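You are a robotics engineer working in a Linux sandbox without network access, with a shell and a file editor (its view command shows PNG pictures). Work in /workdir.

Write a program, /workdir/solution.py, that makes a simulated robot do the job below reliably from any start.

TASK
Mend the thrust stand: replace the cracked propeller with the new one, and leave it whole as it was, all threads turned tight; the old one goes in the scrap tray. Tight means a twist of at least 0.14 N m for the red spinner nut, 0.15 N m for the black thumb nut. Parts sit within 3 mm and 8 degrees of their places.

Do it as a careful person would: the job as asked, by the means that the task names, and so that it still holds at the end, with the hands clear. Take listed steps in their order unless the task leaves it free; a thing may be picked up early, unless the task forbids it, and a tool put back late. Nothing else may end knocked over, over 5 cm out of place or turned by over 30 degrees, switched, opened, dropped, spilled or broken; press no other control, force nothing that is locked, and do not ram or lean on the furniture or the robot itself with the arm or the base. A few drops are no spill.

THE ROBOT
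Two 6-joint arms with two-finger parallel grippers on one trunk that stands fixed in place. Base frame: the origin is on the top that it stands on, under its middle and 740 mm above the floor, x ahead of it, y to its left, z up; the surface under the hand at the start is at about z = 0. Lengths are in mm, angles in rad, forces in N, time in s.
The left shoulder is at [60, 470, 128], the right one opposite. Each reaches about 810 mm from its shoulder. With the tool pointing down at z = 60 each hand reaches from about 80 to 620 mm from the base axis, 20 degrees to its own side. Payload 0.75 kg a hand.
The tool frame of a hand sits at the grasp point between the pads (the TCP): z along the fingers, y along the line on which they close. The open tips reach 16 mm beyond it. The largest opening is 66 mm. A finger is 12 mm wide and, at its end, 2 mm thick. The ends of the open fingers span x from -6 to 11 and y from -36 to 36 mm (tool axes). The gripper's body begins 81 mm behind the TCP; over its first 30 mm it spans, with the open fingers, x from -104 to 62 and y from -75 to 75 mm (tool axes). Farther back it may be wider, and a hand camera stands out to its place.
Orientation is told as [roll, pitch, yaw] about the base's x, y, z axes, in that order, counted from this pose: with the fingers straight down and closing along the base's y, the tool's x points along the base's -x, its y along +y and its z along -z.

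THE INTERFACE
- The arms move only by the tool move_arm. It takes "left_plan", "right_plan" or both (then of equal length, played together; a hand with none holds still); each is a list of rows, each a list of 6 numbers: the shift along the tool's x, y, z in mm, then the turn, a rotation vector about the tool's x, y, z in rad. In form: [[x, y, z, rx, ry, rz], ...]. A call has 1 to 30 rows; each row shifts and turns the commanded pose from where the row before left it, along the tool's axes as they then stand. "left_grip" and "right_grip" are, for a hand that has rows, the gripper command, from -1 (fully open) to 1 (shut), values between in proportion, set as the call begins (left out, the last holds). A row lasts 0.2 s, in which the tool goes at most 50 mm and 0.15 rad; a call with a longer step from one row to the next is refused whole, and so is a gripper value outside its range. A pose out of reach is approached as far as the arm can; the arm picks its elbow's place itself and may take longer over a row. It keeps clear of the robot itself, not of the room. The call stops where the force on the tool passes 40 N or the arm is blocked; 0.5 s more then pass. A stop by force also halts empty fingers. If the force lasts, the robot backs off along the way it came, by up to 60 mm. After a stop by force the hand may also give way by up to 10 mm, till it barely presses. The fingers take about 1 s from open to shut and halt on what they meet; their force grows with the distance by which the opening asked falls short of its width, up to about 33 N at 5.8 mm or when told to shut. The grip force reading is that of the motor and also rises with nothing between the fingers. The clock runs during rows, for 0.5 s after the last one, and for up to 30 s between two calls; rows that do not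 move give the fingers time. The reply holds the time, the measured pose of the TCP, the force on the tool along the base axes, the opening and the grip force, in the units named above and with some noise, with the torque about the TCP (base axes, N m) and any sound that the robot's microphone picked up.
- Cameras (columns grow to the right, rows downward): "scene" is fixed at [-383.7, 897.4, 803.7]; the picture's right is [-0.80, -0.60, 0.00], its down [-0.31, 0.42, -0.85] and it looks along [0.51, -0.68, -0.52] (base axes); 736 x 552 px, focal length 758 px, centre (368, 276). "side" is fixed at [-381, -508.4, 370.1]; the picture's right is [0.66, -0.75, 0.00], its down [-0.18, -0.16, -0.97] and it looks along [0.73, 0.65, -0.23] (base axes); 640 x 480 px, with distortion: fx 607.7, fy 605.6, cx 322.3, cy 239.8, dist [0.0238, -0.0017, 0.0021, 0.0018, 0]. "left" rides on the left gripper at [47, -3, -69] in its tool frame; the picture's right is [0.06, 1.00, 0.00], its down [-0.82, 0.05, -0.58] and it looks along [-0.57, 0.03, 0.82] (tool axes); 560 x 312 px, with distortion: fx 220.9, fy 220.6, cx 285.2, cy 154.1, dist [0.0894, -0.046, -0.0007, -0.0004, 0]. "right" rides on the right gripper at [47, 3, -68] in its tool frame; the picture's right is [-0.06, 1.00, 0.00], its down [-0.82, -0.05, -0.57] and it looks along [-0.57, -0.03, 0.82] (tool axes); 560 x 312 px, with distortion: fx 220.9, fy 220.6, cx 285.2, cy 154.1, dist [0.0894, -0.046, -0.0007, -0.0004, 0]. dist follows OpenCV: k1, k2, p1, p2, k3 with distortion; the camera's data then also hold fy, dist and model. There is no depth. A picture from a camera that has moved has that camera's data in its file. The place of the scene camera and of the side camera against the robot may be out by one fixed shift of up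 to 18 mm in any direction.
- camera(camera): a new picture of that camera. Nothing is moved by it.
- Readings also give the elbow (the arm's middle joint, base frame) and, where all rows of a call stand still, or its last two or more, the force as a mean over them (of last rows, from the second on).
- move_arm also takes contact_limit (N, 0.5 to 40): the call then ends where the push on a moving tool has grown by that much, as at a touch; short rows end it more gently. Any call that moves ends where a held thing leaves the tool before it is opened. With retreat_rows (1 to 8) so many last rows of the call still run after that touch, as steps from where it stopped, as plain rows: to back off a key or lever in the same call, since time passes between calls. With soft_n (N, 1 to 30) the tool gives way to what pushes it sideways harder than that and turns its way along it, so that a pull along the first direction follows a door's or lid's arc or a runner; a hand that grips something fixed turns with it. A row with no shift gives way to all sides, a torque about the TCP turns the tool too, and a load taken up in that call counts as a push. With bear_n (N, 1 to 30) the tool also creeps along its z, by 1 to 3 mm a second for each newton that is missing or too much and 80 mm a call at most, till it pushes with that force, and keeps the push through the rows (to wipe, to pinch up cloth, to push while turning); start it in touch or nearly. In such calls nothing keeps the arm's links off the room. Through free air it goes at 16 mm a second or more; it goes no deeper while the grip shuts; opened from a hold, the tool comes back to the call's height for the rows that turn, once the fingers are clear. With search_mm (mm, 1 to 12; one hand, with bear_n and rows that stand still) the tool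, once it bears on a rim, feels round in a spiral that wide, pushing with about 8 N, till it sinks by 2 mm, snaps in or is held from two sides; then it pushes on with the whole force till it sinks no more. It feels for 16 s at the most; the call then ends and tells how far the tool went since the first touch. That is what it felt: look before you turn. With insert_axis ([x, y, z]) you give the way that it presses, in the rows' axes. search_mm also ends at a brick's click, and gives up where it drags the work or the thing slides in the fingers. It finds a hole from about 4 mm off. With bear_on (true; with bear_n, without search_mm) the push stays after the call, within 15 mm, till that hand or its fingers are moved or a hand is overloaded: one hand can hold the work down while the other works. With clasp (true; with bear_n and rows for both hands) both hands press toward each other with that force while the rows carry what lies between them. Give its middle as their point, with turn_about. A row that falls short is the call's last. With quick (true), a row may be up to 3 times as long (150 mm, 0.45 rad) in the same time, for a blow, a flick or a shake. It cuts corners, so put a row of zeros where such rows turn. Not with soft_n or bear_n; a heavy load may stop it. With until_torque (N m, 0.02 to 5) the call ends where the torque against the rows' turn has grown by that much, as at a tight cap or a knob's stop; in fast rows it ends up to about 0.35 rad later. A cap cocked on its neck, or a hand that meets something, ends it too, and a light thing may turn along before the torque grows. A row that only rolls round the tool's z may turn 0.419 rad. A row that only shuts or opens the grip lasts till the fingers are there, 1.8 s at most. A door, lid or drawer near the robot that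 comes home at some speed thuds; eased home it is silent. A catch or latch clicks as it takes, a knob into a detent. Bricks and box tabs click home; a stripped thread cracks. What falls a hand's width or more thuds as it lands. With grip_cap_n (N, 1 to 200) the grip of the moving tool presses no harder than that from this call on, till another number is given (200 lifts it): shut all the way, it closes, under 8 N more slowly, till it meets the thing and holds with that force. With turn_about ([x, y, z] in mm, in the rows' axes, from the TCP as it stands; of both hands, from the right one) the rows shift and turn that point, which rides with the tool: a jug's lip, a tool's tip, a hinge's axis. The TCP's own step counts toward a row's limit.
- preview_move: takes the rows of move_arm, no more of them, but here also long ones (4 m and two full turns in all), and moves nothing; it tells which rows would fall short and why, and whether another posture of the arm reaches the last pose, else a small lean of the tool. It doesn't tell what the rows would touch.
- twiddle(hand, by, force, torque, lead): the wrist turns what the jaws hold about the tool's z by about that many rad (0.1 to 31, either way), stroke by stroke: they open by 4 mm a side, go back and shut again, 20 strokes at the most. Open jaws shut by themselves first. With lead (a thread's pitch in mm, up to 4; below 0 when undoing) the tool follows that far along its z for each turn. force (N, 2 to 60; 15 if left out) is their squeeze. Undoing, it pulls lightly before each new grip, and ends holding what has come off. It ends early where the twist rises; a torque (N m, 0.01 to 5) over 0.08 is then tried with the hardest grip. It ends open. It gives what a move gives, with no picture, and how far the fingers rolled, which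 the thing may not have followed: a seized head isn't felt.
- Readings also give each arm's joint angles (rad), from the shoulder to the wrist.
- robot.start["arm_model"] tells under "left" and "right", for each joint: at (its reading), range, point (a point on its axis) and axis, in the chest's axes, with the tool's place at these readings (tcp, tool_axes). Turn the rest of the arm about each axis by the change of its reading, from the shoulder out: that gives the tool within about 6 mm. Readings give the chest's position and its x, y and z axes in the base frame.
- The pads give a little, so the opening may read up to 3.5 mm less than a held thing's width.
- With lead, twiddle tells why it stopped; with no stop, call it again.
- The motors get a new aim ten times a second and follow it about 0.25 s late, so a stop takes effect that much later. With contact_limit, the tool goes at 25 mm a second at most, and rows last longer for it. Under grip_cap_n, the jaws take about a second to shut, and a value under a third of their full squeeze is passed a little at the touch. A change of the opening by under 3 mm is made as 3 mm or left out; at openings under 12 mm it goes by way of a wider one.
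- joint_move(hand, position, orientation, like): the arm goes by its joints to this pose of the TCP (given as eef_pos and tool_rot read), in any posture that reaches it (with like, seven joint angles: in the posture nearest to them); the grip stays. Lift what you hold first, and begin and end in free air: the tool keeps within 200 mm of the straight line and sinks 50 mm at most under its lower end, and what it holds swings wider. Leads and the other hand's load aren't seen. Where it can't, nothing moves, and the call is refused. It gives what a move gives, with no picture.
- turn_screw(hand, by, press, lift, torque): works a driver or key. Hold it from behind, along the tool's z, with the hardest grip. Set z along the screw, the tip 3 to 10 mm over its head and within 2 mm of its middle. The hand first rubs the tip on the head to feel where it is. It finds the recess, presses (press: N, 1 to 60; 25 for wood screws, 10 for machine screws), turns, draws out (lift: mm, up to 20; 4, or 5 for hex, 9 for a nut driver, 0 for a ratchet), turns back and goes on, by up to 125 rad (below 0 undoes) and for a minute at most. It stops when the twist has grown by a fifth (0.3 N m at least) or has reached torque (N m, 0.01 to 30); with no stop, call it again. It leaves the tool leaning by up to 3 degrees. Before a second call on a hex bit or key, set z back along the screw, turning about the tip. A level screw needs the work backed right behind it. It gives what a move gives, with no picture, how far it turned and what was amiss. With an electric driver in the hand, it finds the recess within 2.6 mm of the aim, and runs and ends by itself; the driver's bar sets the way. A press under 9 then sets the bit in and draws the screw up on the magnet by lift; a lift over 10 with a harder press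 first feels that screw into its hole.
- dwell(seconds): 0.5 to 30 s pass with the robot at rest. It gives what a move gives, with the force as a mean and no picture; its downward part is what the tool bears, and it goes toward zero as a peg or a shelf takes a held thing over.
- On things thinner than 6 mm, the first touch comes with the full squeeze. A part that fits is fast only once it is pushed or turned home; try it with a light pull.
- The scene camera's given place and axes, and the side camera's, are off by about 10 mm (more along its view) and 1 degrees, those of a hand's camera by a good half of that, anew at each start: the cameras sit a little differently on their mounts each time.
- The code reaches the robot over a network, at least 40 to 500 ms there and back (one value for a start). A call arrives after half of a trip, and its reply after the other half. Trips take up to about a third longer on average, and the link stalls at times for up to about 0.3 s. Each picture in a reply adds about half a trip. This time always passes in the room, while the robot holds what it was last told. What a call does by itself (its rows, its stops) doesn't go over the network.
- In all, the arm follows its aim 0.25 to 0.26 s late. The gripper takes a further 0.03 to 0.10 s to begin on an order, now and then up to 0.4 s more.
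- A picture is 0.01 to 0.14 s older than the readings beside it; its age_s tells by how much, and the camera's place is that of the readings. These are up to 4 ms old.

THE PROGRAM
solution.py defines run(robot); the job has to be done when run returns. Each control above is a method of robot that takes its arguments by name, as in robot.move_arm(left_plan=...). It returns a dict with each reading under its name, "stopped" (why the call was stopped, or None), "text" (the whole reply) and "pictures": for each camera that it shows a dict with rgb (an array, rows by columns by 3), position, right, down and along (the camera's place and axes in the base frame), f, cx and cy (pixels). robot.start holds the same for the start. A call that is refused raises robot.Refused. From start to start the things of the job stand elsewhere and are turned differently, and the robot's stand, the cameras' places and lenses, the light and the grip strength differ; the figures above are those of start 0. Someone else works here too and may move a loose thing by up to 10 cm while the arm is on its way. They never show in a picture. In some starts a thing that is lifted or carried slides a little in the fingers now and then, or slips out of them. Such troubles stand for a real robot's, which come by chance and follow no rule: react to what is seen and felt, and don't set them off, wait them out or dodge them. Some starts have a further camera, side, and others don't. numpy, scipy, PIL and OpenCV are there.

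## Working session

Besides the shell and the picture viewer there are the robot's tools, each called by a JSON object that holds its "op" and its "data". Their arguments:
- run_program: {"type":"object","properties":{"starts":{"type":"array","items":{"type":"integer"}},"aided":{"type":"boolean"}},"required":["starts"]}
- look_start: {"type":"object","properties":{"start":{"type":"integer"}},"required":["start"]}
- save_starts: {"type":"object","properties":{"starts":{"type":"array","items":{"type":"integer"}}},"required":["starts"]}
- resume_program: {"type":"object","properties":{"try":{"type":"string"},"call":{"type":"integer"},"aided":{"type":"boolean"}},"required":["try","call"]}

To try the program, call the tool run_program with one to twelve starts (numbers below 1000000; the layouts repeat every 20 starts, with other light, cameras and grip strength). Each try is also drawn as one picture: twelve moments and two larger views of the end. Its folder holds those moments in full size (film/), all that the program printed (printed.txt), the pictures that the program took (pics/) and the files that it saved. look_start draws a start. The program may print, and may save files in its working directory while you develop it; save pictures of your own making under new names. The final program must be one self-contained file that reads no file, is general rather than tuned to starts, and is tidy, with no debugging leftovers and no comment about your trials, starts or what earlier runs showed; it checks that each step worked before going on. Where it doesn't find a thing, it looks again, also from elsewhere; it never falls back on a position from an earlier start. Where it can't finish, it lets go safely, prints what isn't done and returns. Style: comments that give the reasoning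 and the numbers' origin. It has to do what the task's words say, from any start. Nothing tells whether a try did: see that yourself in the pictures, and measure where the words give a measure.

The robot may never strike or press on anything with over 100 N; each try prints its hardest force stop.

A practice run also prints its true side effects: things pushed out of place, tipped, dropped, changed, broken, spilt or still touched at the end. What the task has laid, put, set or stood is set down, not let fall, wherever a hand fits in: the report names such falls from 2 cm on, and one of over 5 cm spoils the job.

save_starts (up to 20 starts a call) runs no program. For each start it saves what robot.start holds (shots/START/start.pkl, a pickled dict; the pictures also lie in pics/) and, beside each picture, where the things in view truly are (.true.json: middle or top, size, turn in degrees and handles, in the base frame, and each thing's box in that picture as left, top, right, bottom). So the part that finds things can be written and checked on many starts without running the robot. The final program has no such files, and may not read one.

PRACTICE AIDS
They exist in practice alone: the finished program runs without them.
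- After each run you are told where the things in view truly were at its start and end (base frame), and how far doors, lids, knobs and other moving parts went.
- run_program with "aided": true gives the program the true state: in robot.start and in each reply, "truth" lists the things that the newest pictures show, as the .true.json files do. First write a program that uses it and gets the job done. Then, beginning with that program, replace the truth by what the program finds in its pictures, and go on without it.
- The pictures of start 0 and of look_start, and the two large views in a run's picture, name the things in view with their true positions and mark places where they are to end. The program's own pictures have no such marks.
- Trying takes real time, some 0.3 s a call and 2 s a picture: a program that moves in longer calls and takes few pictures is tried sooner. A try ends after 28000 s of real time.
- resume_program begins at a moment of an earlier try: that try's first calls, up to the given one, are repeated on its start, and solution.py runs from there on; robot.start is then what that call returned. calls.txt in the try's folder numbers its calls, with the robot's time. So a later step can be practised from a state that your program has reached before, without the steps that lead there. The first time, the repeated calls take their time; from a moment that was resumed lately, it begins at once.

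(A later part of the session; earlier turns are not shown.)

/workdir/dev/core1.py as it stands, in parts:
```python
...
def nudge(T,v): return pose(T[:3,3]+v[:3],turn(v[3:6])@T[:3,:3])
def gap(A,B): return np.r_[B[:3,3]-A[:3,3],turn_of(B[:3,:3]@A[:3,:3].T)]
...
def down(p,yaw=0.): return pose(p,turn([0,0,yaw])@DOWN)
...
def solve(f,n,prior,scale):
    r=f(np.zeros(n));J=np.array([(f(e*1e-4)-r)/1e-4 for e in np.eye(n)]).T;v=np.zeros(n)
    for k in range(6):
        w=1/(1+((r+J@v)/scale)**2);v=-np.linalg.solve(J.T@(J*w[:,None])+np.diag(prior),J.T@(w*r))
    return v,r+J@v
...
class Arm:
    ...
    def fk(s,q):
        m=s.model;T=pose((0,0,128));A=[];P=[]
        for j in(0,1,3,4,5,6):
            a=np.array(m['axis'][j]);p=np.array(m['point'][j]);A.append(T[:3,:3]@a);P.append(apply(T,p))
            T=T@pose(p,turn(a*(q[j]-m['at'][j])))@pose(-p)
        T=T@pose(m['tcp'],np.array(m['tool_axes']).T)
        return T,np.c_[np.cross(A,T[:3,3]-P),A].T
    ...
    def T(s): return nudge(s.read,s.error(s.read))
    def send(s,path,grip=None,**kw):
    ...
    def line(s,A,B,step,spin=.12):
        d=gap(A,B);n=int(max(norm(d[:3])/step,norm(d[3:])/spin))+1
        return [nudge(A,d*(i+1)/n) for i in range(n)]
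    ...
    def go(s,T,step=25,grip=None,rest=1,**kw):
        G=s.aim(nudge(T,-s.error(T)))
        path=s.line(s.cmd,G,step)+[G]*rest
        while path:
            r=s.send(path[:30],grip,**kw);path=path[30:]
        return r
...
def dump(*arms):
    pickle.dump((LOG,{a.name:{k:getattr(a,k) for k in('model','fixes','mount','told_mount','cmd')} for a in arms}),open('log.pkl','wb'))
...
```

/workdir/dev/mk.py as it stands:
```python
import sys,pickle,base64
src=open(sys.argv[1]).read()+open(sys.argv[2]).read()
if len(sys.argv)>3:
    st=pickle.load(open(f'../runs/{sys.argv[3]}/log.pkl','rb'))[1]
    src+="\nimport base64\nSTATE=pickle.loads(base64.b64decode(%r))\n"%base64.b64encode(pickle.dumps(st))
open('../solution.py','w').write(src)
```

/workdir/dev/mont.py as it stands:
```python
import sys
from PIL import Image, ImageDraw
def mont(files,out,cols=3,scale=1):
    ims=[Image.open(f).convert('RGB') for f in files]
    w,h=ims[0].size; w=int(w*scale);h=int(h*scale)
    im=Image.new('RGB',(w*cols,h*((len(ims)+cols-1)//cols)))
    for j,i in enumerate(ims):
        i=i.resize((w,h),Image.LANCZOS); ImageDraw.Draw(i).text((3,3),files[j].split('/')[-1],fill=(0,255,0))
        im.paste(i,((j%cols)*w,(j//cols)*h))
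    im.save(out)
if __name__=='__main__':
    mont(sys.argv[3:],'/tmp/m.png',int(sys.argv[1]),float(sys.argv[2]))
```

```bash
cd /workdir/dev; head -100 ../runs/011_start24/printed.txt; python3 mont.py 4 .95 $(ls ../runs/011_start24/pics/*_right.png | sort | head -28)
```

```text
seen new [ 313.77 -276.54   18.16] [ 0.02 -0.01  4.24] 126 286
  d 20 [-0.1  1.1  0.4] [-0.   0.3  0.3] [0.1 0.5 1.7][]
  d 14 [-0.3 -1.   0.3] [-0.2 -0.  -0.2] [ 1.4 -0.1  0.8][]
seen new [ 313.71 -277.07   18.52] [-0.01  0.05  4.3 ] 116 286
  d 6 [0.2 0.1 0.5] [ 0.2  0.  -0. ] [-0.1  1.   1.2][]
  d 0 [-0.4 -0.   0.7] [ 0.2  0.1 -0. ] [0.2 0.  0.8][]
seen new [ 313.81 -277.17   18.86] [-0.04  0.07  4.29] 104 286
new right t 487.6 [ 314.07 -276.79   36.51   -0.21   -0.18   94.15] w 16.8 32.9 F [0.5 0.2 0.1] [-0.06  0.03  0.  ]
  d 8 [0.4 0.2 0.2] [ 0.1 -0.1  0.2] [-0.5  0.3 -2.3][]
  d 20 [0.8 0.3 0.2] [ 0.  -0.1 -0.2] [-0.6  1.3 -1.3][]
held new [ 0.16 -0.13 17.86] [-0.16 -0.17 -0.3 ] 102 249 world [ 314.27 -276.65   38.46]
     truth new propeller [315.0, -275.0, 43.0] -86.0 0 [38.0, 48.0]
lift right t 492.1 [ 315.92 -275.94  129.4    -0.24    0.2    93.83] w 16.8 32.3 F [-0.5  0.5 -1.3] [ 0.   -0.03 -0.02]
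sfix right [ 1.1  -1.81 -0.08] [ 0.23  0.38 -0.27] 89 511
held new [ 0.23 -0.12 17.81] [-0.06 -0.15 -0.13] 75 249 world [319.28   0.4  104.31]
  d 45 [ 2.5 -0.1 -1.9] [-0.6 -0.  -0.2] [2.1 2.5 0.5][]
  d 37 [-0.1 -0.7 -7.6] [-0.8  0.1  0.2] [ 3.5  5.9 -0.5][]
sfix right [ 1.09 -0.34  0.21] [ 0.03  0.53 -0.13] 80 491
held new [ 0.42 -0.13 17.49] [-0.06 -0.05  0.08] 75 249 world [315.41  -0.77  79.63]
  d 32 [ 0.4  0.1 -3.6] [-0.4  0.3 -0. ] [ 2.6  5.8 -0.1][([314.0, 2.0, 82.0], -90.0, 1)]
  d 28 [0.8 0.1 0.3] [-0.  -0.3 -0. ] [2.  4.8 1.7][([314.0, 2.0, 82.0], -90.0, 1)]
  d 24 [0.9 0.1 4.3] [ 0.3 -0.4 -0.1] [1.1 0.3 8. ][([314.0, 2.0, 82.0], -90.0, 2)]
  d 11.5 [ 1.2  1.1 16.9] [ 1.3 -1.  -0.1] [-0.8 -1.5 17.5][([315.0, 4.0, 82.0], -90.0, 2)]
  d 1 [ 1.6  3.5 24.8] [ 2.4 -1.4 -0. ] [-0.7 -2.1 19.4][([315.0, 6.0, 81.0], -91.0, 16)]
  d -3 [ 2.   6.  26.5] [ 3.2 -1.9 -0.2] [-0.2  1.1 17.9][([315.0, 8.0, 79.0], -91.0, 27)]
sfix right [-1.41  0.26  0.17] [-0.19 -0.51  0.36] 76 512
held new [-0.39  0.53 17.17] [0.06 0.15 1.93] 22 248 world [315.2    9.11  73.69]
lift right t 510.9 [312.43   4.27 130.03  -1.37  -2.26  89.36] w 35.9 0.0 F [ 0.1 -0.6 -0.9] [ 0.01 -0.02 -0.02]
     truth new propeller [246.0, 76.0, 8.0] -111.0 159 [-4.0, 21.0]
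seen washer [ 380.2  -330.39    0.3 ] [ 0.   -0.03 -0.21] 89 95
  d 20 [-2.7  3.8 -0.6] [ 1.5  0.3 -0.1] [0.6 0.2 1.4][]
  d 14 [1.  1.2 0.1] [ 0.5 -0.2  0.1] [-1.2 -0.4  0.9][]
seen washer [ 380.06 -330.48    0.25] [ 0.01  0.   -0.07] 84 95
  d 6 [-1.6 -0.7 -0. ] [0.1 0.1 0. ] [-0.2 -0.3  0.9][]
  d 0 [-1.4 -0.8 -0.1] [-0.3  0.3 -0.2] [-1.7 -1.1  0.6][]
seen washer [ 380.08 -330.53    0.54] [-0.   -0.03  0.13] 52 95
washer right t 524.7 [ 379.8  -330.86   18.1    -0.17   -0.02   -0.13] w 20.7 33.1 F [2.  0.  0.1] [ 0.   -0.01  0.03]
  d 8 [0.6 0.3 0.4] [ 0.1 -0.2  0.2] [-0.1  0.8 -2. ][]
  d 20 [ 0.2  0.4 -0.2] [-0.  -0.2  0.2] [-0.3 -0.6 -1.6][]
held washer [-1.05  0.13 18.04] [-0.08  0.1   0.26] 56 71 world [ 381.73 -329.86   20.13]
     truth propeller washer [382.0, -328.0, 25.0] -89.0 0 [20.0, 29.0]
lift right t 529.6 [ 381.17 -329.6   124.52   -0.09   -0.2     0.57] w 20.7 32.6 F [-0.3  0.4 -1.2] [-0.05 -0.07  0.  ]
sfix right [ 0.3   0.04 -0.15] [-0.06  0.12  0.03] 328 527
held washer [-0.96  0.09 18.32] [0.05 0.08 0.07] 31 71 world [315.93  -0.33 104.3 ]
  d 35 [ 1.2 -1.8 -6.3] [-1.  -0.3 -0.2] [2.1 3.8 0.2][]
  d 27 [-0.5 -0.3 -1. ] [-0.2  0.1  0.2] [2.2 5.2 0. ][]
sfix right [0.26 0.12 0.01] [-0.02  0.12 -0.03] 302 506
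held washer [-1.17  0.17 18.51] [0.06 0.11 0.13] 32 71 world [314.84  -0.23  85.76]
  d 22 [-0.4  0.   0.5] [0.1 0.  0.1] [2.8 4.9 0.4][([315.0, 0.0, 87.0], -89.0, 1)]
  d 18 [-0.1  0.5  0.4] [ 0.2 -0.1  0.1] [0.9 2.1 0.5][([315.0, 0.0, 83.0], -89.0, 1)]
  d 14 [-0.2  0.3  0.8] [ 0.2 -0.1  0.2] [0.6 1.1 0.5][([315.0, 0.0, 79.0], -89.0, 1)]
  d 6.5 [-0.4 -0.   1.1] [ 0.3 -0.2  0.2] [1.9 3.6 0.7][([315.0, -1.0, 72.0], -89.0, 1)]
  d 1 [-0.5 -0.2  4.3] [ 0.5 -0.2  0.2] [1.3 0.3 0.7][([315.0, -1.0, 70.0], -89.0, 1)]
  d -3 [-0.   0.4  5.3] [ 0.6 -0.3  0.2] [0.  0.5 1.3][([315.0, 0.0, 67.0], -89.0, 1)]
sfix right [-0.4   0.06  0.05] [-0.01 -0.04 -0.  ] 251 458
held washer [-1.08  0.1  18.48] [ 0.07 -0.02  0.02] 30 71 world [314.75   0.53  62.11]
lift right t 546.6 [313.43   1.18 131.21   0.11  -0.24   0.45] w 35.9 0.2 F [ 0.2  0.9 -1.1] [ 0.02 -0.02 -0.03]
     truth new propeller [246.0, 76.0, 8.0] -111.0 159 [-4.0, 21.0]
     truth propeller washer [315.0, -1.0, 55.0] -87.0 0 [50.0, 59.0]
seen spinner [ 399.03 -269.     -0.73] [ 0.02 -0.04  0.23] 87 108
  d 20 [-2.6  2.3  2.3] [1.1 0.3 0. ] [-0.2 -0.2  0.5][]
  d 14 [0.1 1.4 2.6] [ 0.6  0.  -0.2] [-0.5 -0.4  0.3][]
seen spinner [ 399.09 -269.03   -1.22] [ 0.04 -0.02  0.95] 82 108
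  d 6 [-0.4  1.1  0.7] [ 0.  -0.4 -0.2] [ 0.2 -0.7  1.5][]
  d 0 [-0.2  1.1  0.6] [0.4 0.  0.3] [-0.6  0.8  1.3][]
seen spinner [ 399.22 -269.21   -1.24] [0.02 0.01 2.28] 79 113
spinner right t 559.9 [ 399.55 -268.05   18.75    0.36   -0.08    1.44] w 24.7 32.7 F [-1.   0.1  0.7] [-0.02  0.05 -0.02]
  d 8 [ 0.4  0.8 -0.3] [-0.1  0.4  0.2] [-0.6 -0.3 -1.7][]
  d 20 [ 1.3  0.9 -1. ] [-0.3  0.7  0. ] [ 0.   0.1 -1.9][]
held spinner [-0.57 -0.15 18.96] [-0.07  0.06 -0.27] 64 73 world [ 401.06 -268.23   17.35]
     truth red spinner nut [401.0, -267.0, 31.0] -138.0 1 [18.0, 44.0]
lift right t 564.8 [ 403.02 -266.86  123.45   -0.53    0.82    2.09] w 24.7 33.4 F [ 0.5  0.6 -2.3] [ 0.02 -0.02 -0.01]
sfix right [ 0.4  -0.19 -0.35] [0.03 0.12 0.01] 327 543
held spinner [-0.9  -0.13 18.96] [ 0.01 -0.02 -0.32] 57 63 world [319.61   0.18 109.11]
  d 24 [ 1.7 -0.4 -9.2] [-1.1  0.3 -0.2] [2.9 4.9 0.4][]
  d 16 [ 0.3 -0.2  2.8] [ 0.1  0.  -0.1] [ 2.3  6.  -0.8][]
sfix right [ 0.28  0.14 -0.1 ] [ 0.01  0.18 -0.  ] 304 518
held spinner [-0.92 -0.16 18.98] [ 0.03 -0.01 -0.17] 53 63 world [316.    -0.25  94.63]
  d 11 [ 0.2 -0.9 -0.7] [-0.1  0.1 -0. ] [2.4 3.1 0.9][([315.0, -1.0, 98.0], -160.0, 1)]
  d 7 [0.5 0.1 2.9] [ 0.2 -0.2 -0. ] [1.6 1.1 0.8][([316.0, 0.0, 98.0], -160.0, 1)]
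  d 3 [0.7 0.3 2.5] [ 0.4 -0.3 -0. ] [1.  2.4 0.5][([316.0, 0.0, 94.0], -160.0, 2)]
  d 1.0 [0.4 0.  2.6] [ 0.4 -0.3 -0. ] [0.3 0.8 0. ][([316.0, 0.0, 92.0], -160.0, 2)]
  d 1 [0.9 1.3 5.6] [ 0.5 -0.3 -0. ] [-1.8 -4.3 -1.5][([316.0, 1.0, 95.0], -160.0, 2)]
  d -3 [1.6 1.  4.6] [ 0.5 -0.6 -0. ] [0.8 1.6 5.6][([317.0, 1.0, 90.0], -160.0, 2)]
sfix right [ 0.33 -0.12 -0.18] [ 0.03  0.16 -0.06] 278 503
held spinner [-0.81 -0.12 18.91] [-0.02  0.01 -0.21] 50 63 world [317.12   1.07  77.32]
first right t 579.6 [ 315.61    0.18   94.77    0.19    0.7  -107.84] w 23.0 33.1 F [-0.2 -0.6  4.2] [-0.15 -0.01  0.04]
     truth red spinner nut [315.0, 0.0, 88.0] 94.0 0 [75.0, 100.0]
   s [ 1.1 -0.3  1. ]   s [1.3 1.4 7.1]   settle end [ 0.42 -0.71  1.81] [ 0.23 -0.11 -0.12]
   !! ['stopped in row 6 (right hand): the torque grew by the amount asked; the commanded pose is now the measured one'] stopped in row 6 (right hand): the torque grew by the amount asked; the commanded pose is now the measured one
stroke right t 588.7 [ 314.43   -1.39   94.95   -0.08   -0.19 -175.73] w 24.8 33.2 F [-0.4 -2.   1.4] [ 0.08 -0.01 -0.05]
     truth red spinner nut [315.0, 0.0, 88.0] 50.0 0 [75.0, 100.0]
t: 588.7
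left_eef_pos: [202.0, 283.4, 161.9]
left_tool_rot: [0.025, -0.014, 0.002]
left_contact_force: [-0.3, 0.5, 0.4]
left_moment: [-0.01, 0.01, 0.03]
left_gripper_width: 65.6
left_gripper_force: 0.1
left_joint angles: [0.942, -0.379, 0.0, 2.175, -0.026, 1.358, 0.949]
```

View /tmp/m.png

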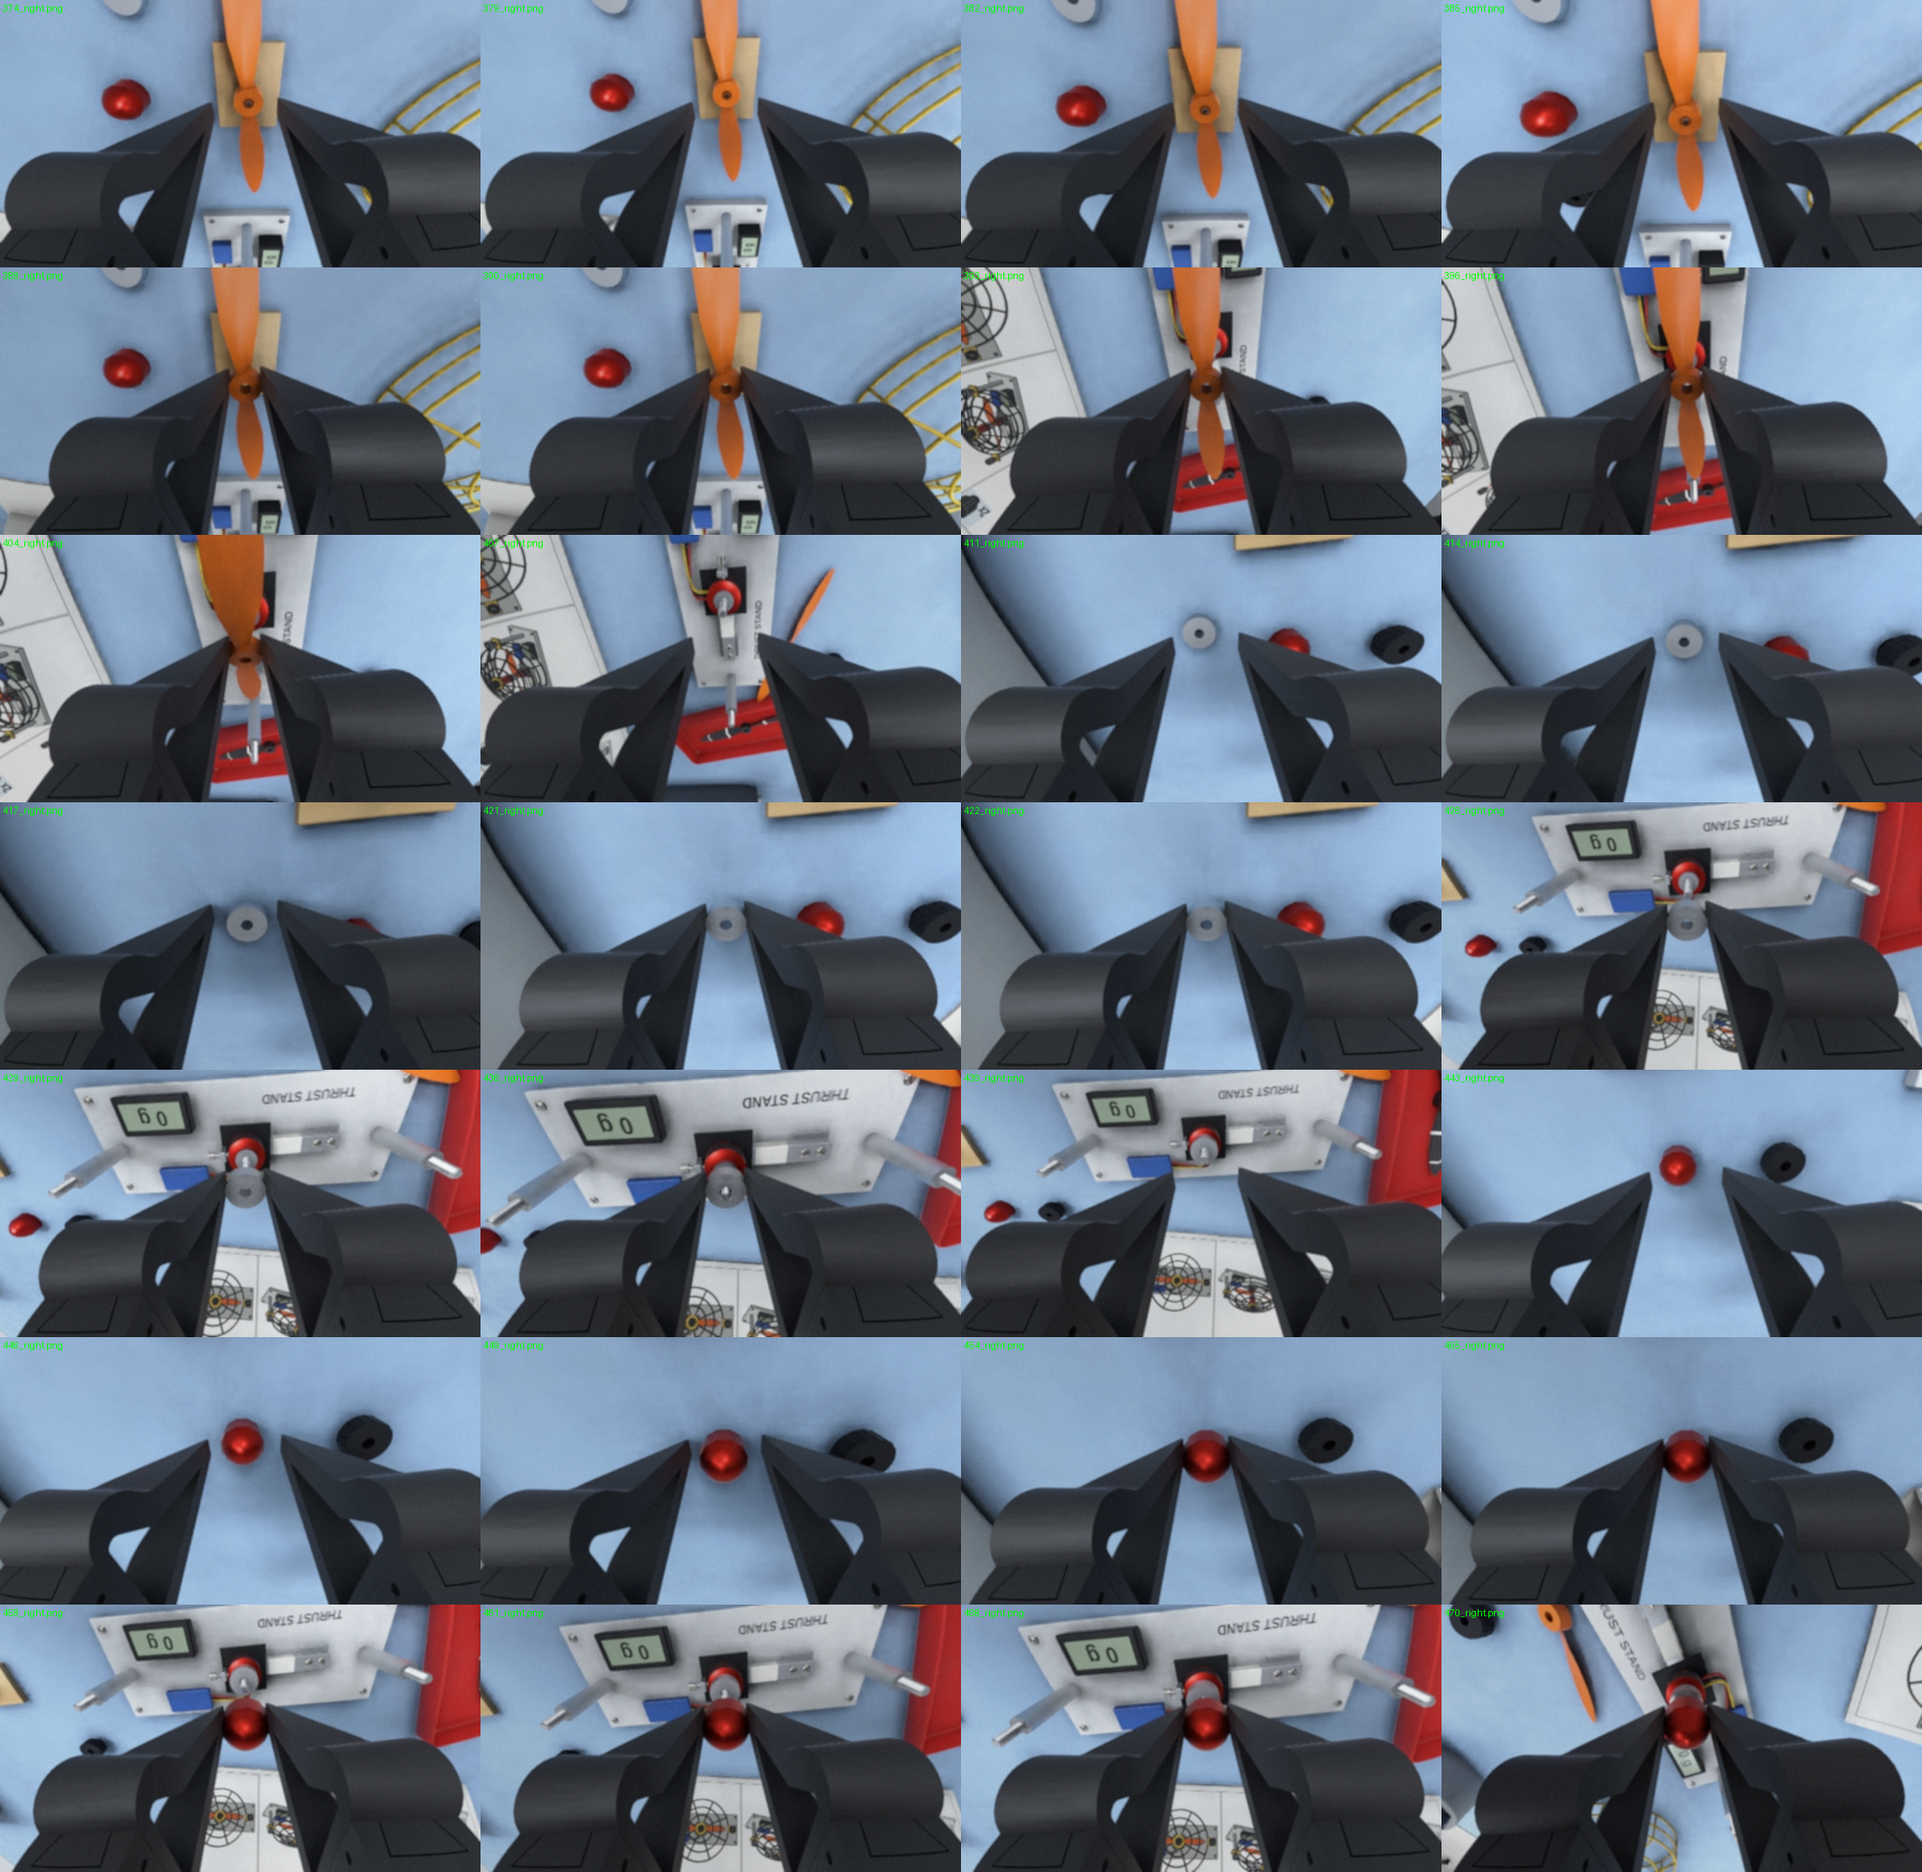

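```bash
cd /workdir/dev; export OMP_NUM_THREADS=1 OPENBLAS_NUM_THREADS=1; cat > kin5.py <<'E'
from core1 import *
st=pickle.load(open('../runs/011_start24/log.pkl','rb'))[1];K=pickle.load(open('../runs/011_start24/kin.pkl','rb'))
a=Arm.__new__(Arm);a.model=st['right']['model']
np.set_printoptions(precision=1,suppress=True,linewidth=200,formatter={'float':lambda x:'%6.1f'%x})
A=[];B=[]
for i,(h,cmd,read,q0,q,F,M,w) in enumerate(K[:72]):
    J=a.fk(q)[1];lag=np.linalg.solve(J,gap(read,cmd))*1e3;dq=(q-q0)[[0,1,3,4,5,6]]*1e3;tau=J.T@np.r_[F*1e-3,M]
    A.append(lag);B.append(tau)
    print('%2d'%i,read[:3,3].round().astype(int),'dq',dq.clip(-999,999).round().astype(int),'lag',lag,'tau',tau[:4]*10)
A=np.array(A);B=np.array(B)
for j in range(6):
    c=np.polyfit(B[:,j],A[:,j],1);print(j,c,np.std(A[:,j]-np.polyval(c,B[:,j])))
E
python3 kin5.py
```

```text
 0 [ 317 -272   96] dq [ -1 -73 -72  10 145 -12] lag [  -4.4  -11.3   -4.5    0.0   -2.6    3.3] tau [  -0.2    6.3    1.4   -0.2]
 1 [ 316 -273   65] dq [   0   47   59    0 -110    8] lag [   1.8    7.8    5.6   -5.1   -0.5    5.9] tau [   1.7    0.1    0.1    0.4]
 2 [ 314 -274   55] dq [  0  17  16   0 -24 -10] lag [  -5.5    2.2   14.0   -5.5   -9.2    2.0] tau [   0.8   -5.4   -5.3    0.8]
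 3 [ 314 -276   49] dq [  0   7  16  -9 -27  14] lag [  -3.8    7.1    7.2    1.5   -5.5   -1.8] tau [  -2.9   -3.2   -5.7   -1.3]
 4 [ 315 -276   42] dq [ -4  16  10   7 -27  -9] lag [  -1.8    6.6    8.8   -0.8   -2.8   -1.6] tau [   2.3   -3.6   -4.2    2.0]
 5 [ 314 -276   36] dq [  0  10   9   0 -21   0] lag [   6.2    7.6    8.0   -7.5   -4.8    8.6] tau [  -0.3   -2.2   -2.0   -0.3]
 6 [ 315 -276   36] dq [ 0  0  0 -1 -6  2] lag [  -1.2   -3.9   -1.0    4.1    5.9   -5.8] tau [  -0.5   -0.2   -1.6   -0.5]
 7 [ 315 -276   44] dq [  0 -15 -12   0  32  -5] lag [  -0.2  -12.2   -8.6   -0.4    4.0   -1.2] tau [   1.6    7.2    6.0    0.7]
 8 [ 315 -276   56] dq [  2 -23 -18  -4  42   8] lag [  -0.2  -13.0   -7.5    3.0    3.3    0.7] tau [   5.3    3.6    1.7    1.7]
 9 [ 317 -274  128] dq [   0 -107 -141    2  247    0] lag [  -6.5  -13.7   -8.8    6.5    3.3  -13.0] tau [   2.1    4.0    3.7    1.2]
10 [318   2 119] dq [ 419  760 -999   -7  357  484] lag [   2.4  -10.7    7.5    9.2   -5.1    1.8] tau [   0.1    6.9   13.9   -0.2]
11 [316   1 108] dq [  5   0  35  -7 -32   7] lag [   6.5  -27.7   28.6    3.4  -16.4    2.5] tau [  -3.0   -3.6   -8.5   -1.1]
12 [314   1  95] dq [  4  -2  51   0 -44  -4] lag [   2.8  -23.8    2.7    8.7    2.2   -2.7] tau [  -2.0    0.7  -13.6   -1.2]
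13 [314   2  93] dq [  1   0   5   0 -10   4] lag [   5.0  -23.5   15.4    0.8   -7.3    5.2] tau [   2.6   -1.2  -13.6    0.5]
14 [314   2  93] dq [  2 -11  18  -5 -19   3] lag [   1.3  -12.7    8.8    4.0   -0.8    2.5] tau [   3.4  -10.2  -16.3    0.8]
15 [314   2  93] dq [ 0 -3  8  0 -9  0] lag [  -1.8   11.2   11.3    6.4   -4.3   -2.8] tau [  -4.7  -41.7  -24.3   -2.2]
16 [314   3  93] dq [ -2 -16  28   0 -35   0] lag [   0.5   31.0   17.6    5.1   -9.3   -0.3] tau [  -0.2  -91.3  -47.2   -1.4]
17 [315   5  91] dq [  0  -5  18   5 -33   0] lag [   0.3   42.7   22.2    1.4   -5.9    1.9] tau [  -2.0 -102.5  -53.1   -2.1]
18 [315   8  88] dq [  4  -4  14  -2 -26   7] lag [  -2.1   47.5   18.1   -1.5    9.7   -0.2] tau [   4.0  -95.7  -56.1   -0.1]
19 [313   5  81] dq [ 0 11  8  0  2  0] lag [  -0.5  -13.3   -8.0   -1.5   -2.8    0.2] tau [   3.1    8.0    2.9    0.7]
20 [312   6 127] dq [   0  -19 -122    7  141    0] lag [  -3.1   -1.6  -28.4   -3.0   13.6   -9.7] tau [  -2.2    4.7    3.6   -0.8]
21 [ 383 -328  130] dq [-686 -620  934   38 -267  882] lag [   4.5   -5.7   -4.5  -20.1    6.4   17.7] tau [  -1.5    0.8   -7.3   -1.0]
22 [ 381 -326   76] dq [   9   68  110    0 -180    5] lag [  12.5    7.3    0.6  -28.1    7.1   22.9] tau [  -2.1   -3.0   -0.5   -1.5]
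23 [ 381 -326   47] dq [  1  49  44   2 -94   2] lag [  10.6    8.5    3.1  -30.0    3.6   22.4] tau [  -3.1   -7.0   -3.1   -2.0]
24 [ 378 -325   37] dq [  0  14  22   5 -37   0] lag [   6.4    9.2   -0.2  -34.9    6.3   23.5] tau [  -0.1   -5.0   -5.3    0.1]
25 [ 382 -328   32] dq [  2  14   0 -26 -17  12] lag [   6.2    5.3   -4.4  -10.8    4.6   12.3] tau [   0.5   -2.5    2.1    0.4]
26 [ 379 -330   24] dq [  0  12  18  -5 -21   2] lag [   5.8    9.8    1.6   -5.3   -0.8    8.5] tau [  -0.8   -2.5   -0.6   -0.0]
27 [ 379 -330   18] dq [  2  18   0  -5 -11   8] lag [   2.6    5.9   -1.2    1.2   -7.9   -2.0] tau [  -1.0    0.7    7.1   -0.6]
28 [ 380 -330   18] dq [ 0  0  0 -2 -5  0] lag [   0.1   -4.4    0.3    0.3    5.6    1.9] tau [  -2.5   -2.5   -7.5   -1.5]
29 [ 381 -329   26] dq [  0 -18 -12   5  25 -12] lag [  -3.7  -11.5   -8.7    1.8    4.6    0.4] tau [   2.4    6.4    3.5    1.0]
30 [ 381 -329   38] dq [  0 -24 -13   0  36   0] lag [  -1.6  -12.0  -10.7    1.8    6.5    5.6] tau [  -1.4    5.8    5.6   -1.1]
31 [ 382 -328  124] dq [   2 -129 -150    0  283   -7] lag [  -3.9  -10.9  -11.6    3.7    3.6   -1.9] tau [   1.7    3.8    3.3    0.2]
32 [314  -1 120] dq [ 661  654 -999  -10  354  656] lag [  -2.3    7.5  -22.9    7.2   10.1    1.7] tau [   0.3    2.4   10.4    0.2]
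33 [315  -2 104] dq [  0   0  52  -5 -47   7] lag [  -6.1  -22.4    4.2   16.0   -1.8   -0.6] tau [   0.3   -1.8   -9.8   -0.6]
34 [313  -1 102] dq [  0  -5  20  10 -23  -7] lag [  -5.4  -14.4    7.8    3.6   -4.1   -2.1] tau [   2.6   -1.1  -12.0    0.5]
35 [313   0  98] dq [  0  -4  17   0 -20   0] lag [  -0.8  -11.3    7.2   -1.7   -2.1    4.9] tau [  -0.6   -3.2  -13.2   -0.5]
36 [314   0  94] dq [  0   0  14   0 -18   2] lag [  -1.9    7.9    4.8   -1.7    3.0    3.6] tau [   1.0   -3.0   -6.3    0.3]
37 [314   0  91] dq [  0   0  12   0 -12   0] lag [  -2.1    8.8    4.4   -0.2    2.4    5.0] tau [   0.6   -2.9   -4.1   -0.0]
38 [313  -1  84] dq [  0  -1  25   0 -26   0] lag [  -2.2   13.2   -2.4   -0.2    7.3    6.8] tau [   0.5   -5.3  -11.6   -0.3]
39 [313  -1  82] dq [  0   0   8   0 -11   0] lag [  -2.5   17.2    1.1   -0.3    1.5    7.5] tau [  -5.3   -3.8   -3.9   -2.1]
40 [314   0  78] dq [  0   1   9  -2 -14   0] lag [  -1.2   17.6    3.5   -2.0    2.2    7.8] tau [   0.9   -7.1   -4.9    0.9]
41 [313   0  81] dq [ 0  0 -9  4 12 -3] lag [  -0.2   -4.3    8.3   -2.5  -11.7    1.2] tau [  -0.9    8.2    8.6   -0.6]
42 [313   1 128] dq [   0   -3 -153    0  161   -2] lag [  -3.2  -13.8   -2.9    5.6   -3.4   -3.0] tau [   1.0    5.6    1.3    0.4]
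43 [ 398 -264  132] dq [-543 -513  804   28 -284 -538] lag [  -2.4   -1.9    0.5  -14.7   -2.4    8.6] tau [  -0.8   -1.9  -11.7   -0.4]
44 [ 397 -264   81] dq [   4   49  112   -2 -172    6] lag [   8.0   23.3   -5.5  -23.7    5.3   20.4] tau [   1.6   -3.9   -2.2    0.9]
45 [ 398 -262   52] dq [  2  49  39   0 -87   3] lag [   4.3   18.1    4.0  -23.5   -0.4   18.5] tau [   2.6   -5.7   -5.3    0.9]
46 [ 397 -266   40] dq [ -6  17  21   2 -31  -9] lag [  -3.3   15.4    1.5  -25.1   -0.9   18.4] tau [  -0.6   -1.2    0.2    0.2]
47 [ 399 -266   34] dq [  0  14   0 -14 -18  13] lag [   5.9   10.5    7.5  -14.2   -4.1    8.7] tau [  -0.1   -0.6    1.5    0.1]
48 [ 399 -267   24] dq [  6  17  14 -14 -29   0] lag [   0.1    9.5    4.4    1.3    2.9  -13.7] tau [  -3.1   -5.3   -2.6   -0.7]
49 [ 399 -267   18] dq [ -4  14   3  10 -14 -18] lag [  -4.3    6.8    8.0   -4.6   -1.2    4.2] tau [   3.6   -4.9   -2.6    2.0]
50 [ 400 -267   18] dq [ 0  0 -3 -3  1 -2] lag [   0.6   -3.7    1.2    1.2    0.3    3.9] tau [   2.2   -1.4    1.8    1.2]
51 [ 400 -267   25] dq [  0  -7 -14  -2  32 -19] lag [   0.8  -18.8   -0.2   -5.6   -6.6    1.5] tau [  -0.5    7.3    6.5    0.6]
52 [ 401 -267   36] dq [  0 -15 -21   0  42   5] lag [   0.2  -25.4    7.1   -3.8  -13.4    5.6] tau [   0.5    7.2    4.3    0.4]
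53 [ 404 -265  122] dq [   0 -103 -163    0  272    0] lag [  -4.3  -20.1   -2.8    5.1   -0.0   -9.5] tau [   0.9    8.9    4.1    0.6]
54 [318   0 126] dq [ 532  494 -810   -5  298  580] lag [   4.8   -7.7    4.2    6.2   -6.8    8.2] tau [  -3.7    5.0   15.9   -1.3]
55 [316  -1 107] dq [  4   0  62  -2 -52  16] lag [   5.0  -35.9   18.8    9.3   -8.9    1.5] tau [  -1.0   -3.1  -13.1   -0.0]
56 [314   0 111] dq [  0 -23  24   5 -24  -2] lag [   2.8  -11.4   15.0    1.8  -10.0   -4.5] tau [   4.3    3.4  -11.1    0.9]
57 [314  -1 103] dq [  2   0  31   0 -28   0] lag [   4.2    6.2    2.7   -1.4   -0.7    5.4] tau [  -3.1   -5.7  -11.2   -0.9]
58 [314   0 102] dq [ 0  0  0  0 -7  0] lag [   3.5    8.5   11.8    1.0   -5.1    2.8] tau [  -4.9   -4.8   -6.3   -1.6]
59 [315   0  98] dq [  0   0  16   0 -18   2] lag [   1.3   11.2    5.7    2.6    2.7    0.5] tau [   1.5   -3.2   -7.1    0.8]
60 [314   0  96] dq [ 0  0  7  0 -5  0] lag [   2.1   12.8    3.1    2.3    4.2    1.0] tau [   0.5   -0.1   -1.8    0.1]
61 [315   1  99] dq [  0   2 -12  -1   7   0] lag [   1.4    9.3    2.4    1.4   -2.4    0.4] tau [  -2.4    9.4   15.1   -0.6]
62 [316   0  94] dq [  0   0  16  -4 -19   0] lag [   1.2   11.4   12.5    4.0   -0.3    0.7] tau [   0.1  -29.7  -20.1    0.8]
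63 [315   0  92] dq [  0   1   0   0   2 999] lag [   1.1    7.9   14.4    4.3   -4.2   14.5] tau [  -0.2  -21.0   -9.9   -1.2]
64 [315   0  92] dq [0 0 0 0 0 4] lag [  -0.5   -4.3    0.4    1.0   -0.0   -3.6] tau [   6.6   25.3   14.4    3.7]
65 [316   0  93] dq [   0    0    0   -2    0 -999] lag [  -0.2   -3.3    1.1    2.1   -1.1  -11.3] tau [   2.4    4.6    1.2    1.0]
66 [316   2  99] dq [  0   0 -21   0  15   2] lag [   5.5   14.7   -2.5    2.0    3.5    2.9] tau [  -4.9    0.2   11.7   -1.5]
67 [315   0  94] dq [1 6 8 0 0 0] lag [   4.7   12.2    1.8   -0.7    5.4   -3.3] tau [  -4.1   -6.3   -2.0   -1.4]
68 [314   0  92] dq [  2   1   0   0   4 780] lag [  -0.9   -5.2    0.5   -3.7   -4.1 -1211.7] tau [  -3.7   -7.5   -0.4   -0.9]
69 [314   0  92] dq [ 0  0  0  0 -2 79] lag [  -0.3   -3.0   -1.8    0.6    2.3   20.6] tau [   3.2   -5.2   -9.9    1.4]
70 [314   0  92] dq [  0   0   0   0   0 101] lag [  -0.3   -4.0   -0.0    0.2    0.9   19.5] tau [   0.4    0.8    1.5    0.3]
71 [314   0  92] dq [  0   0   0   0   0 100] lag [  -0.9   -3.9   -0.2    1.5    2.0   19.8] tau [  -4.2    0.6    1.1   -1.6]
0 [  -3.9    0.6] 3.754808626167427
1 [  -4.6   -1.9] 11.748020240478231
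2 [  -4.1    1.1] 7.485477843822608
3 [   1.2   -1.9] 9.485952019496578
4 [   0.8   -0.4] 5.674116137974336
5 [-1023.5  -19.2] 138.57519560611928
```

```bash
cd /workdir/dev; cat > e7.py <<'E'
def run(robot):
    A={h:Arm(robot,h,robot.start['arm_model']) for h in('left','right')};L,a=A['left'],A['right']
    L.go(down([200,330,240]));out=[]
    for p in([170,78,95],[130,-250,95]):
        a.go(down([p[0],p[1]-30,200]));a.go(down(p));J=a.fk(a.q)[1];C=down(p)
        for j,amp,st in((1,36,6),(2,42,6),(0,15,3),(4,12,3)):
            for d in np.r_[0:amp:st,amp:-amp:-st,-amp:1:st]:
                a.send([nudge(C,J[:,j]*d*1e-3)]*3);out.append((p[1],j,d,np.linalg.solve(J,gap(C,a.read))*1e3,a.q,J.T@np.r_[a.force*1e-3,a.moment]))
        a.go(down([p[0],p[1]-30,200]))
    pickle.dump(out,open('hy.pkl','wb'))
E
python3 mk.py core1.py e7.py
```

```text
(no output)
```

{"op": "run_program", "data": {"starts": [18,14], "aided": true}}

```text
start 18: the program ran to its end; ended at 265 s after 191 calls; force stops 0; side effects: none; picture: runs/012_start18/film.png
truly, at the start (base frame, mm): new propeller middle [315.0, -375.0, 23.0], turned -86.0 degrees; propeller washer middle [315.0, -100.0, 65.0], turned -90.0 degrees; yellow wire guard middle [315.0, -100.0, 77.0], turned -90.0 degrees; red spinner nut middle [315.0, -100.0, 82.0], turned -90.0 degrees; black thumb nut middle [315.0, 12.0, 83.0], turned -90.0 degrees; black thumb nut middle [315.0, -212.0, 83.0], turned -90.0 degrees; cracked propeller middle [315.0, -100.0, 55.0], turned -90.0 degrees; scrap top [192.0, 217.0, 4.0], turned -76.0 degrees; thrust stand leaflet middle [624.0, -94.0, 133.0], turned -102.0 degrees; scrap tray middle [192.0, 217.0, 14.0], turned -76.0 degrees; bench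 power supply middle [400.0, -620.0, 45.0], turned -90.0 degrees
truly, at the end (base frame, mm): new propeller middle [315.0, -375.0, 23.0], turned -86.0 degrees; propeller washer middle [315.0, -100.0, 65.0], turned -90.0 degrees; yellow wire guard middle [315.0, -100.0, 77.0], turned -90.0 degrees; red spinner nut middle [315.0, -100.0, 82.0], turned -90.0 degrees; black thumb nut middle [315.0, 12.0, 83.0], turned -90.0 degrees; black thumb nut middle [315.0, -212.0, 83.0], turned -90.0 degrees; cracked propeller middle [315.0, -100.0, 55.0], turned -90.0 degrees; scrap top [192.0, 217.0, 4.0], turned -76.0 degrees; scrap tray middle [192.0, 217.0, 14.0], turned -76.0 degrees

start 14: the program ran to its end; ended at 268 s after 191 calls; force stops 0; side effects: none; picture: runs/012_start14/film.png
truly, at the start (base frame, mm): new propeller middle [315.0, -375.0, 23.0], turned -86.0 degrees; propeller washer middle [315.0, -100.0, 65.0], turned -90.0 degrees; yellow wire guard middle [315.0, -100.0, 77.0], turned -90.0 degrees; red spinner nut middle [315.0, -100.0, 82.0], turned -90.0 degrees; black thumb nut middle [315.0, 12.0, 83.0], turned -90.0 degrees; black thumb nut middle [315.0, -212.0, 83.0], turned -90.0 degrees; cracked propeller middle [315.0, -100.0, 55.0], turned -90.0 degrees; scrap top [213.0, 219.0, 4.0], turned -101.0 degrees; scrap tray middle [213.0, 219.0, 14.0], turned -101.0 degrees; thrust stand leaflet middle [602.0, -96.0, 133.0], turned -107.0 degrees; bench power supply middle [400.0, -620.0, 45.0], turned -90.0 degrees
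truly, at the end (base frame, mm): new propeller middle [315.0, -375.0, 23.0], turned -86.0 degrees; propeller washer middle [315.0, -100.0, 65.0], turned -90.0 degrees; yellow wire guard middle [315.0, -100.0, 77.0], turned -90.0 degrees; red spinner nut middle [315.0, -100.0, 82.0], turned -90.0 degrees; black thumb nut middle [315.0, 12.0, 83.0], turned -90.0 degrees; black thumb nut middle [315.0, -212.0, 83.0], turned -90.0 degrees; cracked propeller middle [315.0, -100.0, 55.0], turned -90.0 degrees; scrap top [213.0, 219.0, 4.0], turned -101.0 degrees; scrap tray middle [213.0, 219.0, 14.0], turned -101.0 degrees
```

```bash
cd /workdir/dev; python3 -c "import matplotlib" ; cat > hy.py <<'E'
import pickle,numpy as np,cv2
rows=[]
for s in(18,14):
    o=pickle.load(open(f'../runs/012_start{s}/hy.pkl','rb'))
    for y in(78,-250):
        ims=[]
        for j in(1,2,0,4):
            im=np.full((460,500,3),255,np.uint8);k=4.5 if j in(1,2) else 10
            for g in range(-50,51,10): cv2.line(im,(int(250+g*k),0),(int(250+g*k),460),(220,)*3 if g else (0,0,0));cv2.line(im,(0,int(230+g*k)),(500,int(230+g*k)),(220,)*3 if g else (0,0,0))
            D=[d for d in o if d[0]==y and d[1]==j]
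            for f,c in[(lambda d:d[3][j],(0,0,255)),(lambda d:-d[5][j]*(12.5 if j<3 else 50),(0,160,0))]+[(lambda d,i=i:d[3][i],c) for i,c in((1,(255,0,0)),(2,(255,150,0)),(4,(200,0,200))) if i!=j]:
                cv2.polylines(im,[np.array([[250+d[2]*k,230-f(d)*k] for d in D],np.int32)],False,c,2 if c[2]==255 else 1,cv2.LINE_AA)
            cv2.putText(im,f's{s} y{y} j{j+1}',(5,20),0,.6,(0,0,0));ims.append(im)
        rows.append(np.hstack(ims))
cv2.imwrite('/tmp/m.png',np.vstack(rows))
E
python3 hy.py
```

```text
Traceback (most recent call last):
  File "<string>", line 1, in <module>
    import matplotlib
ModuleNotFoundError: No module named 'matplotlib'
```

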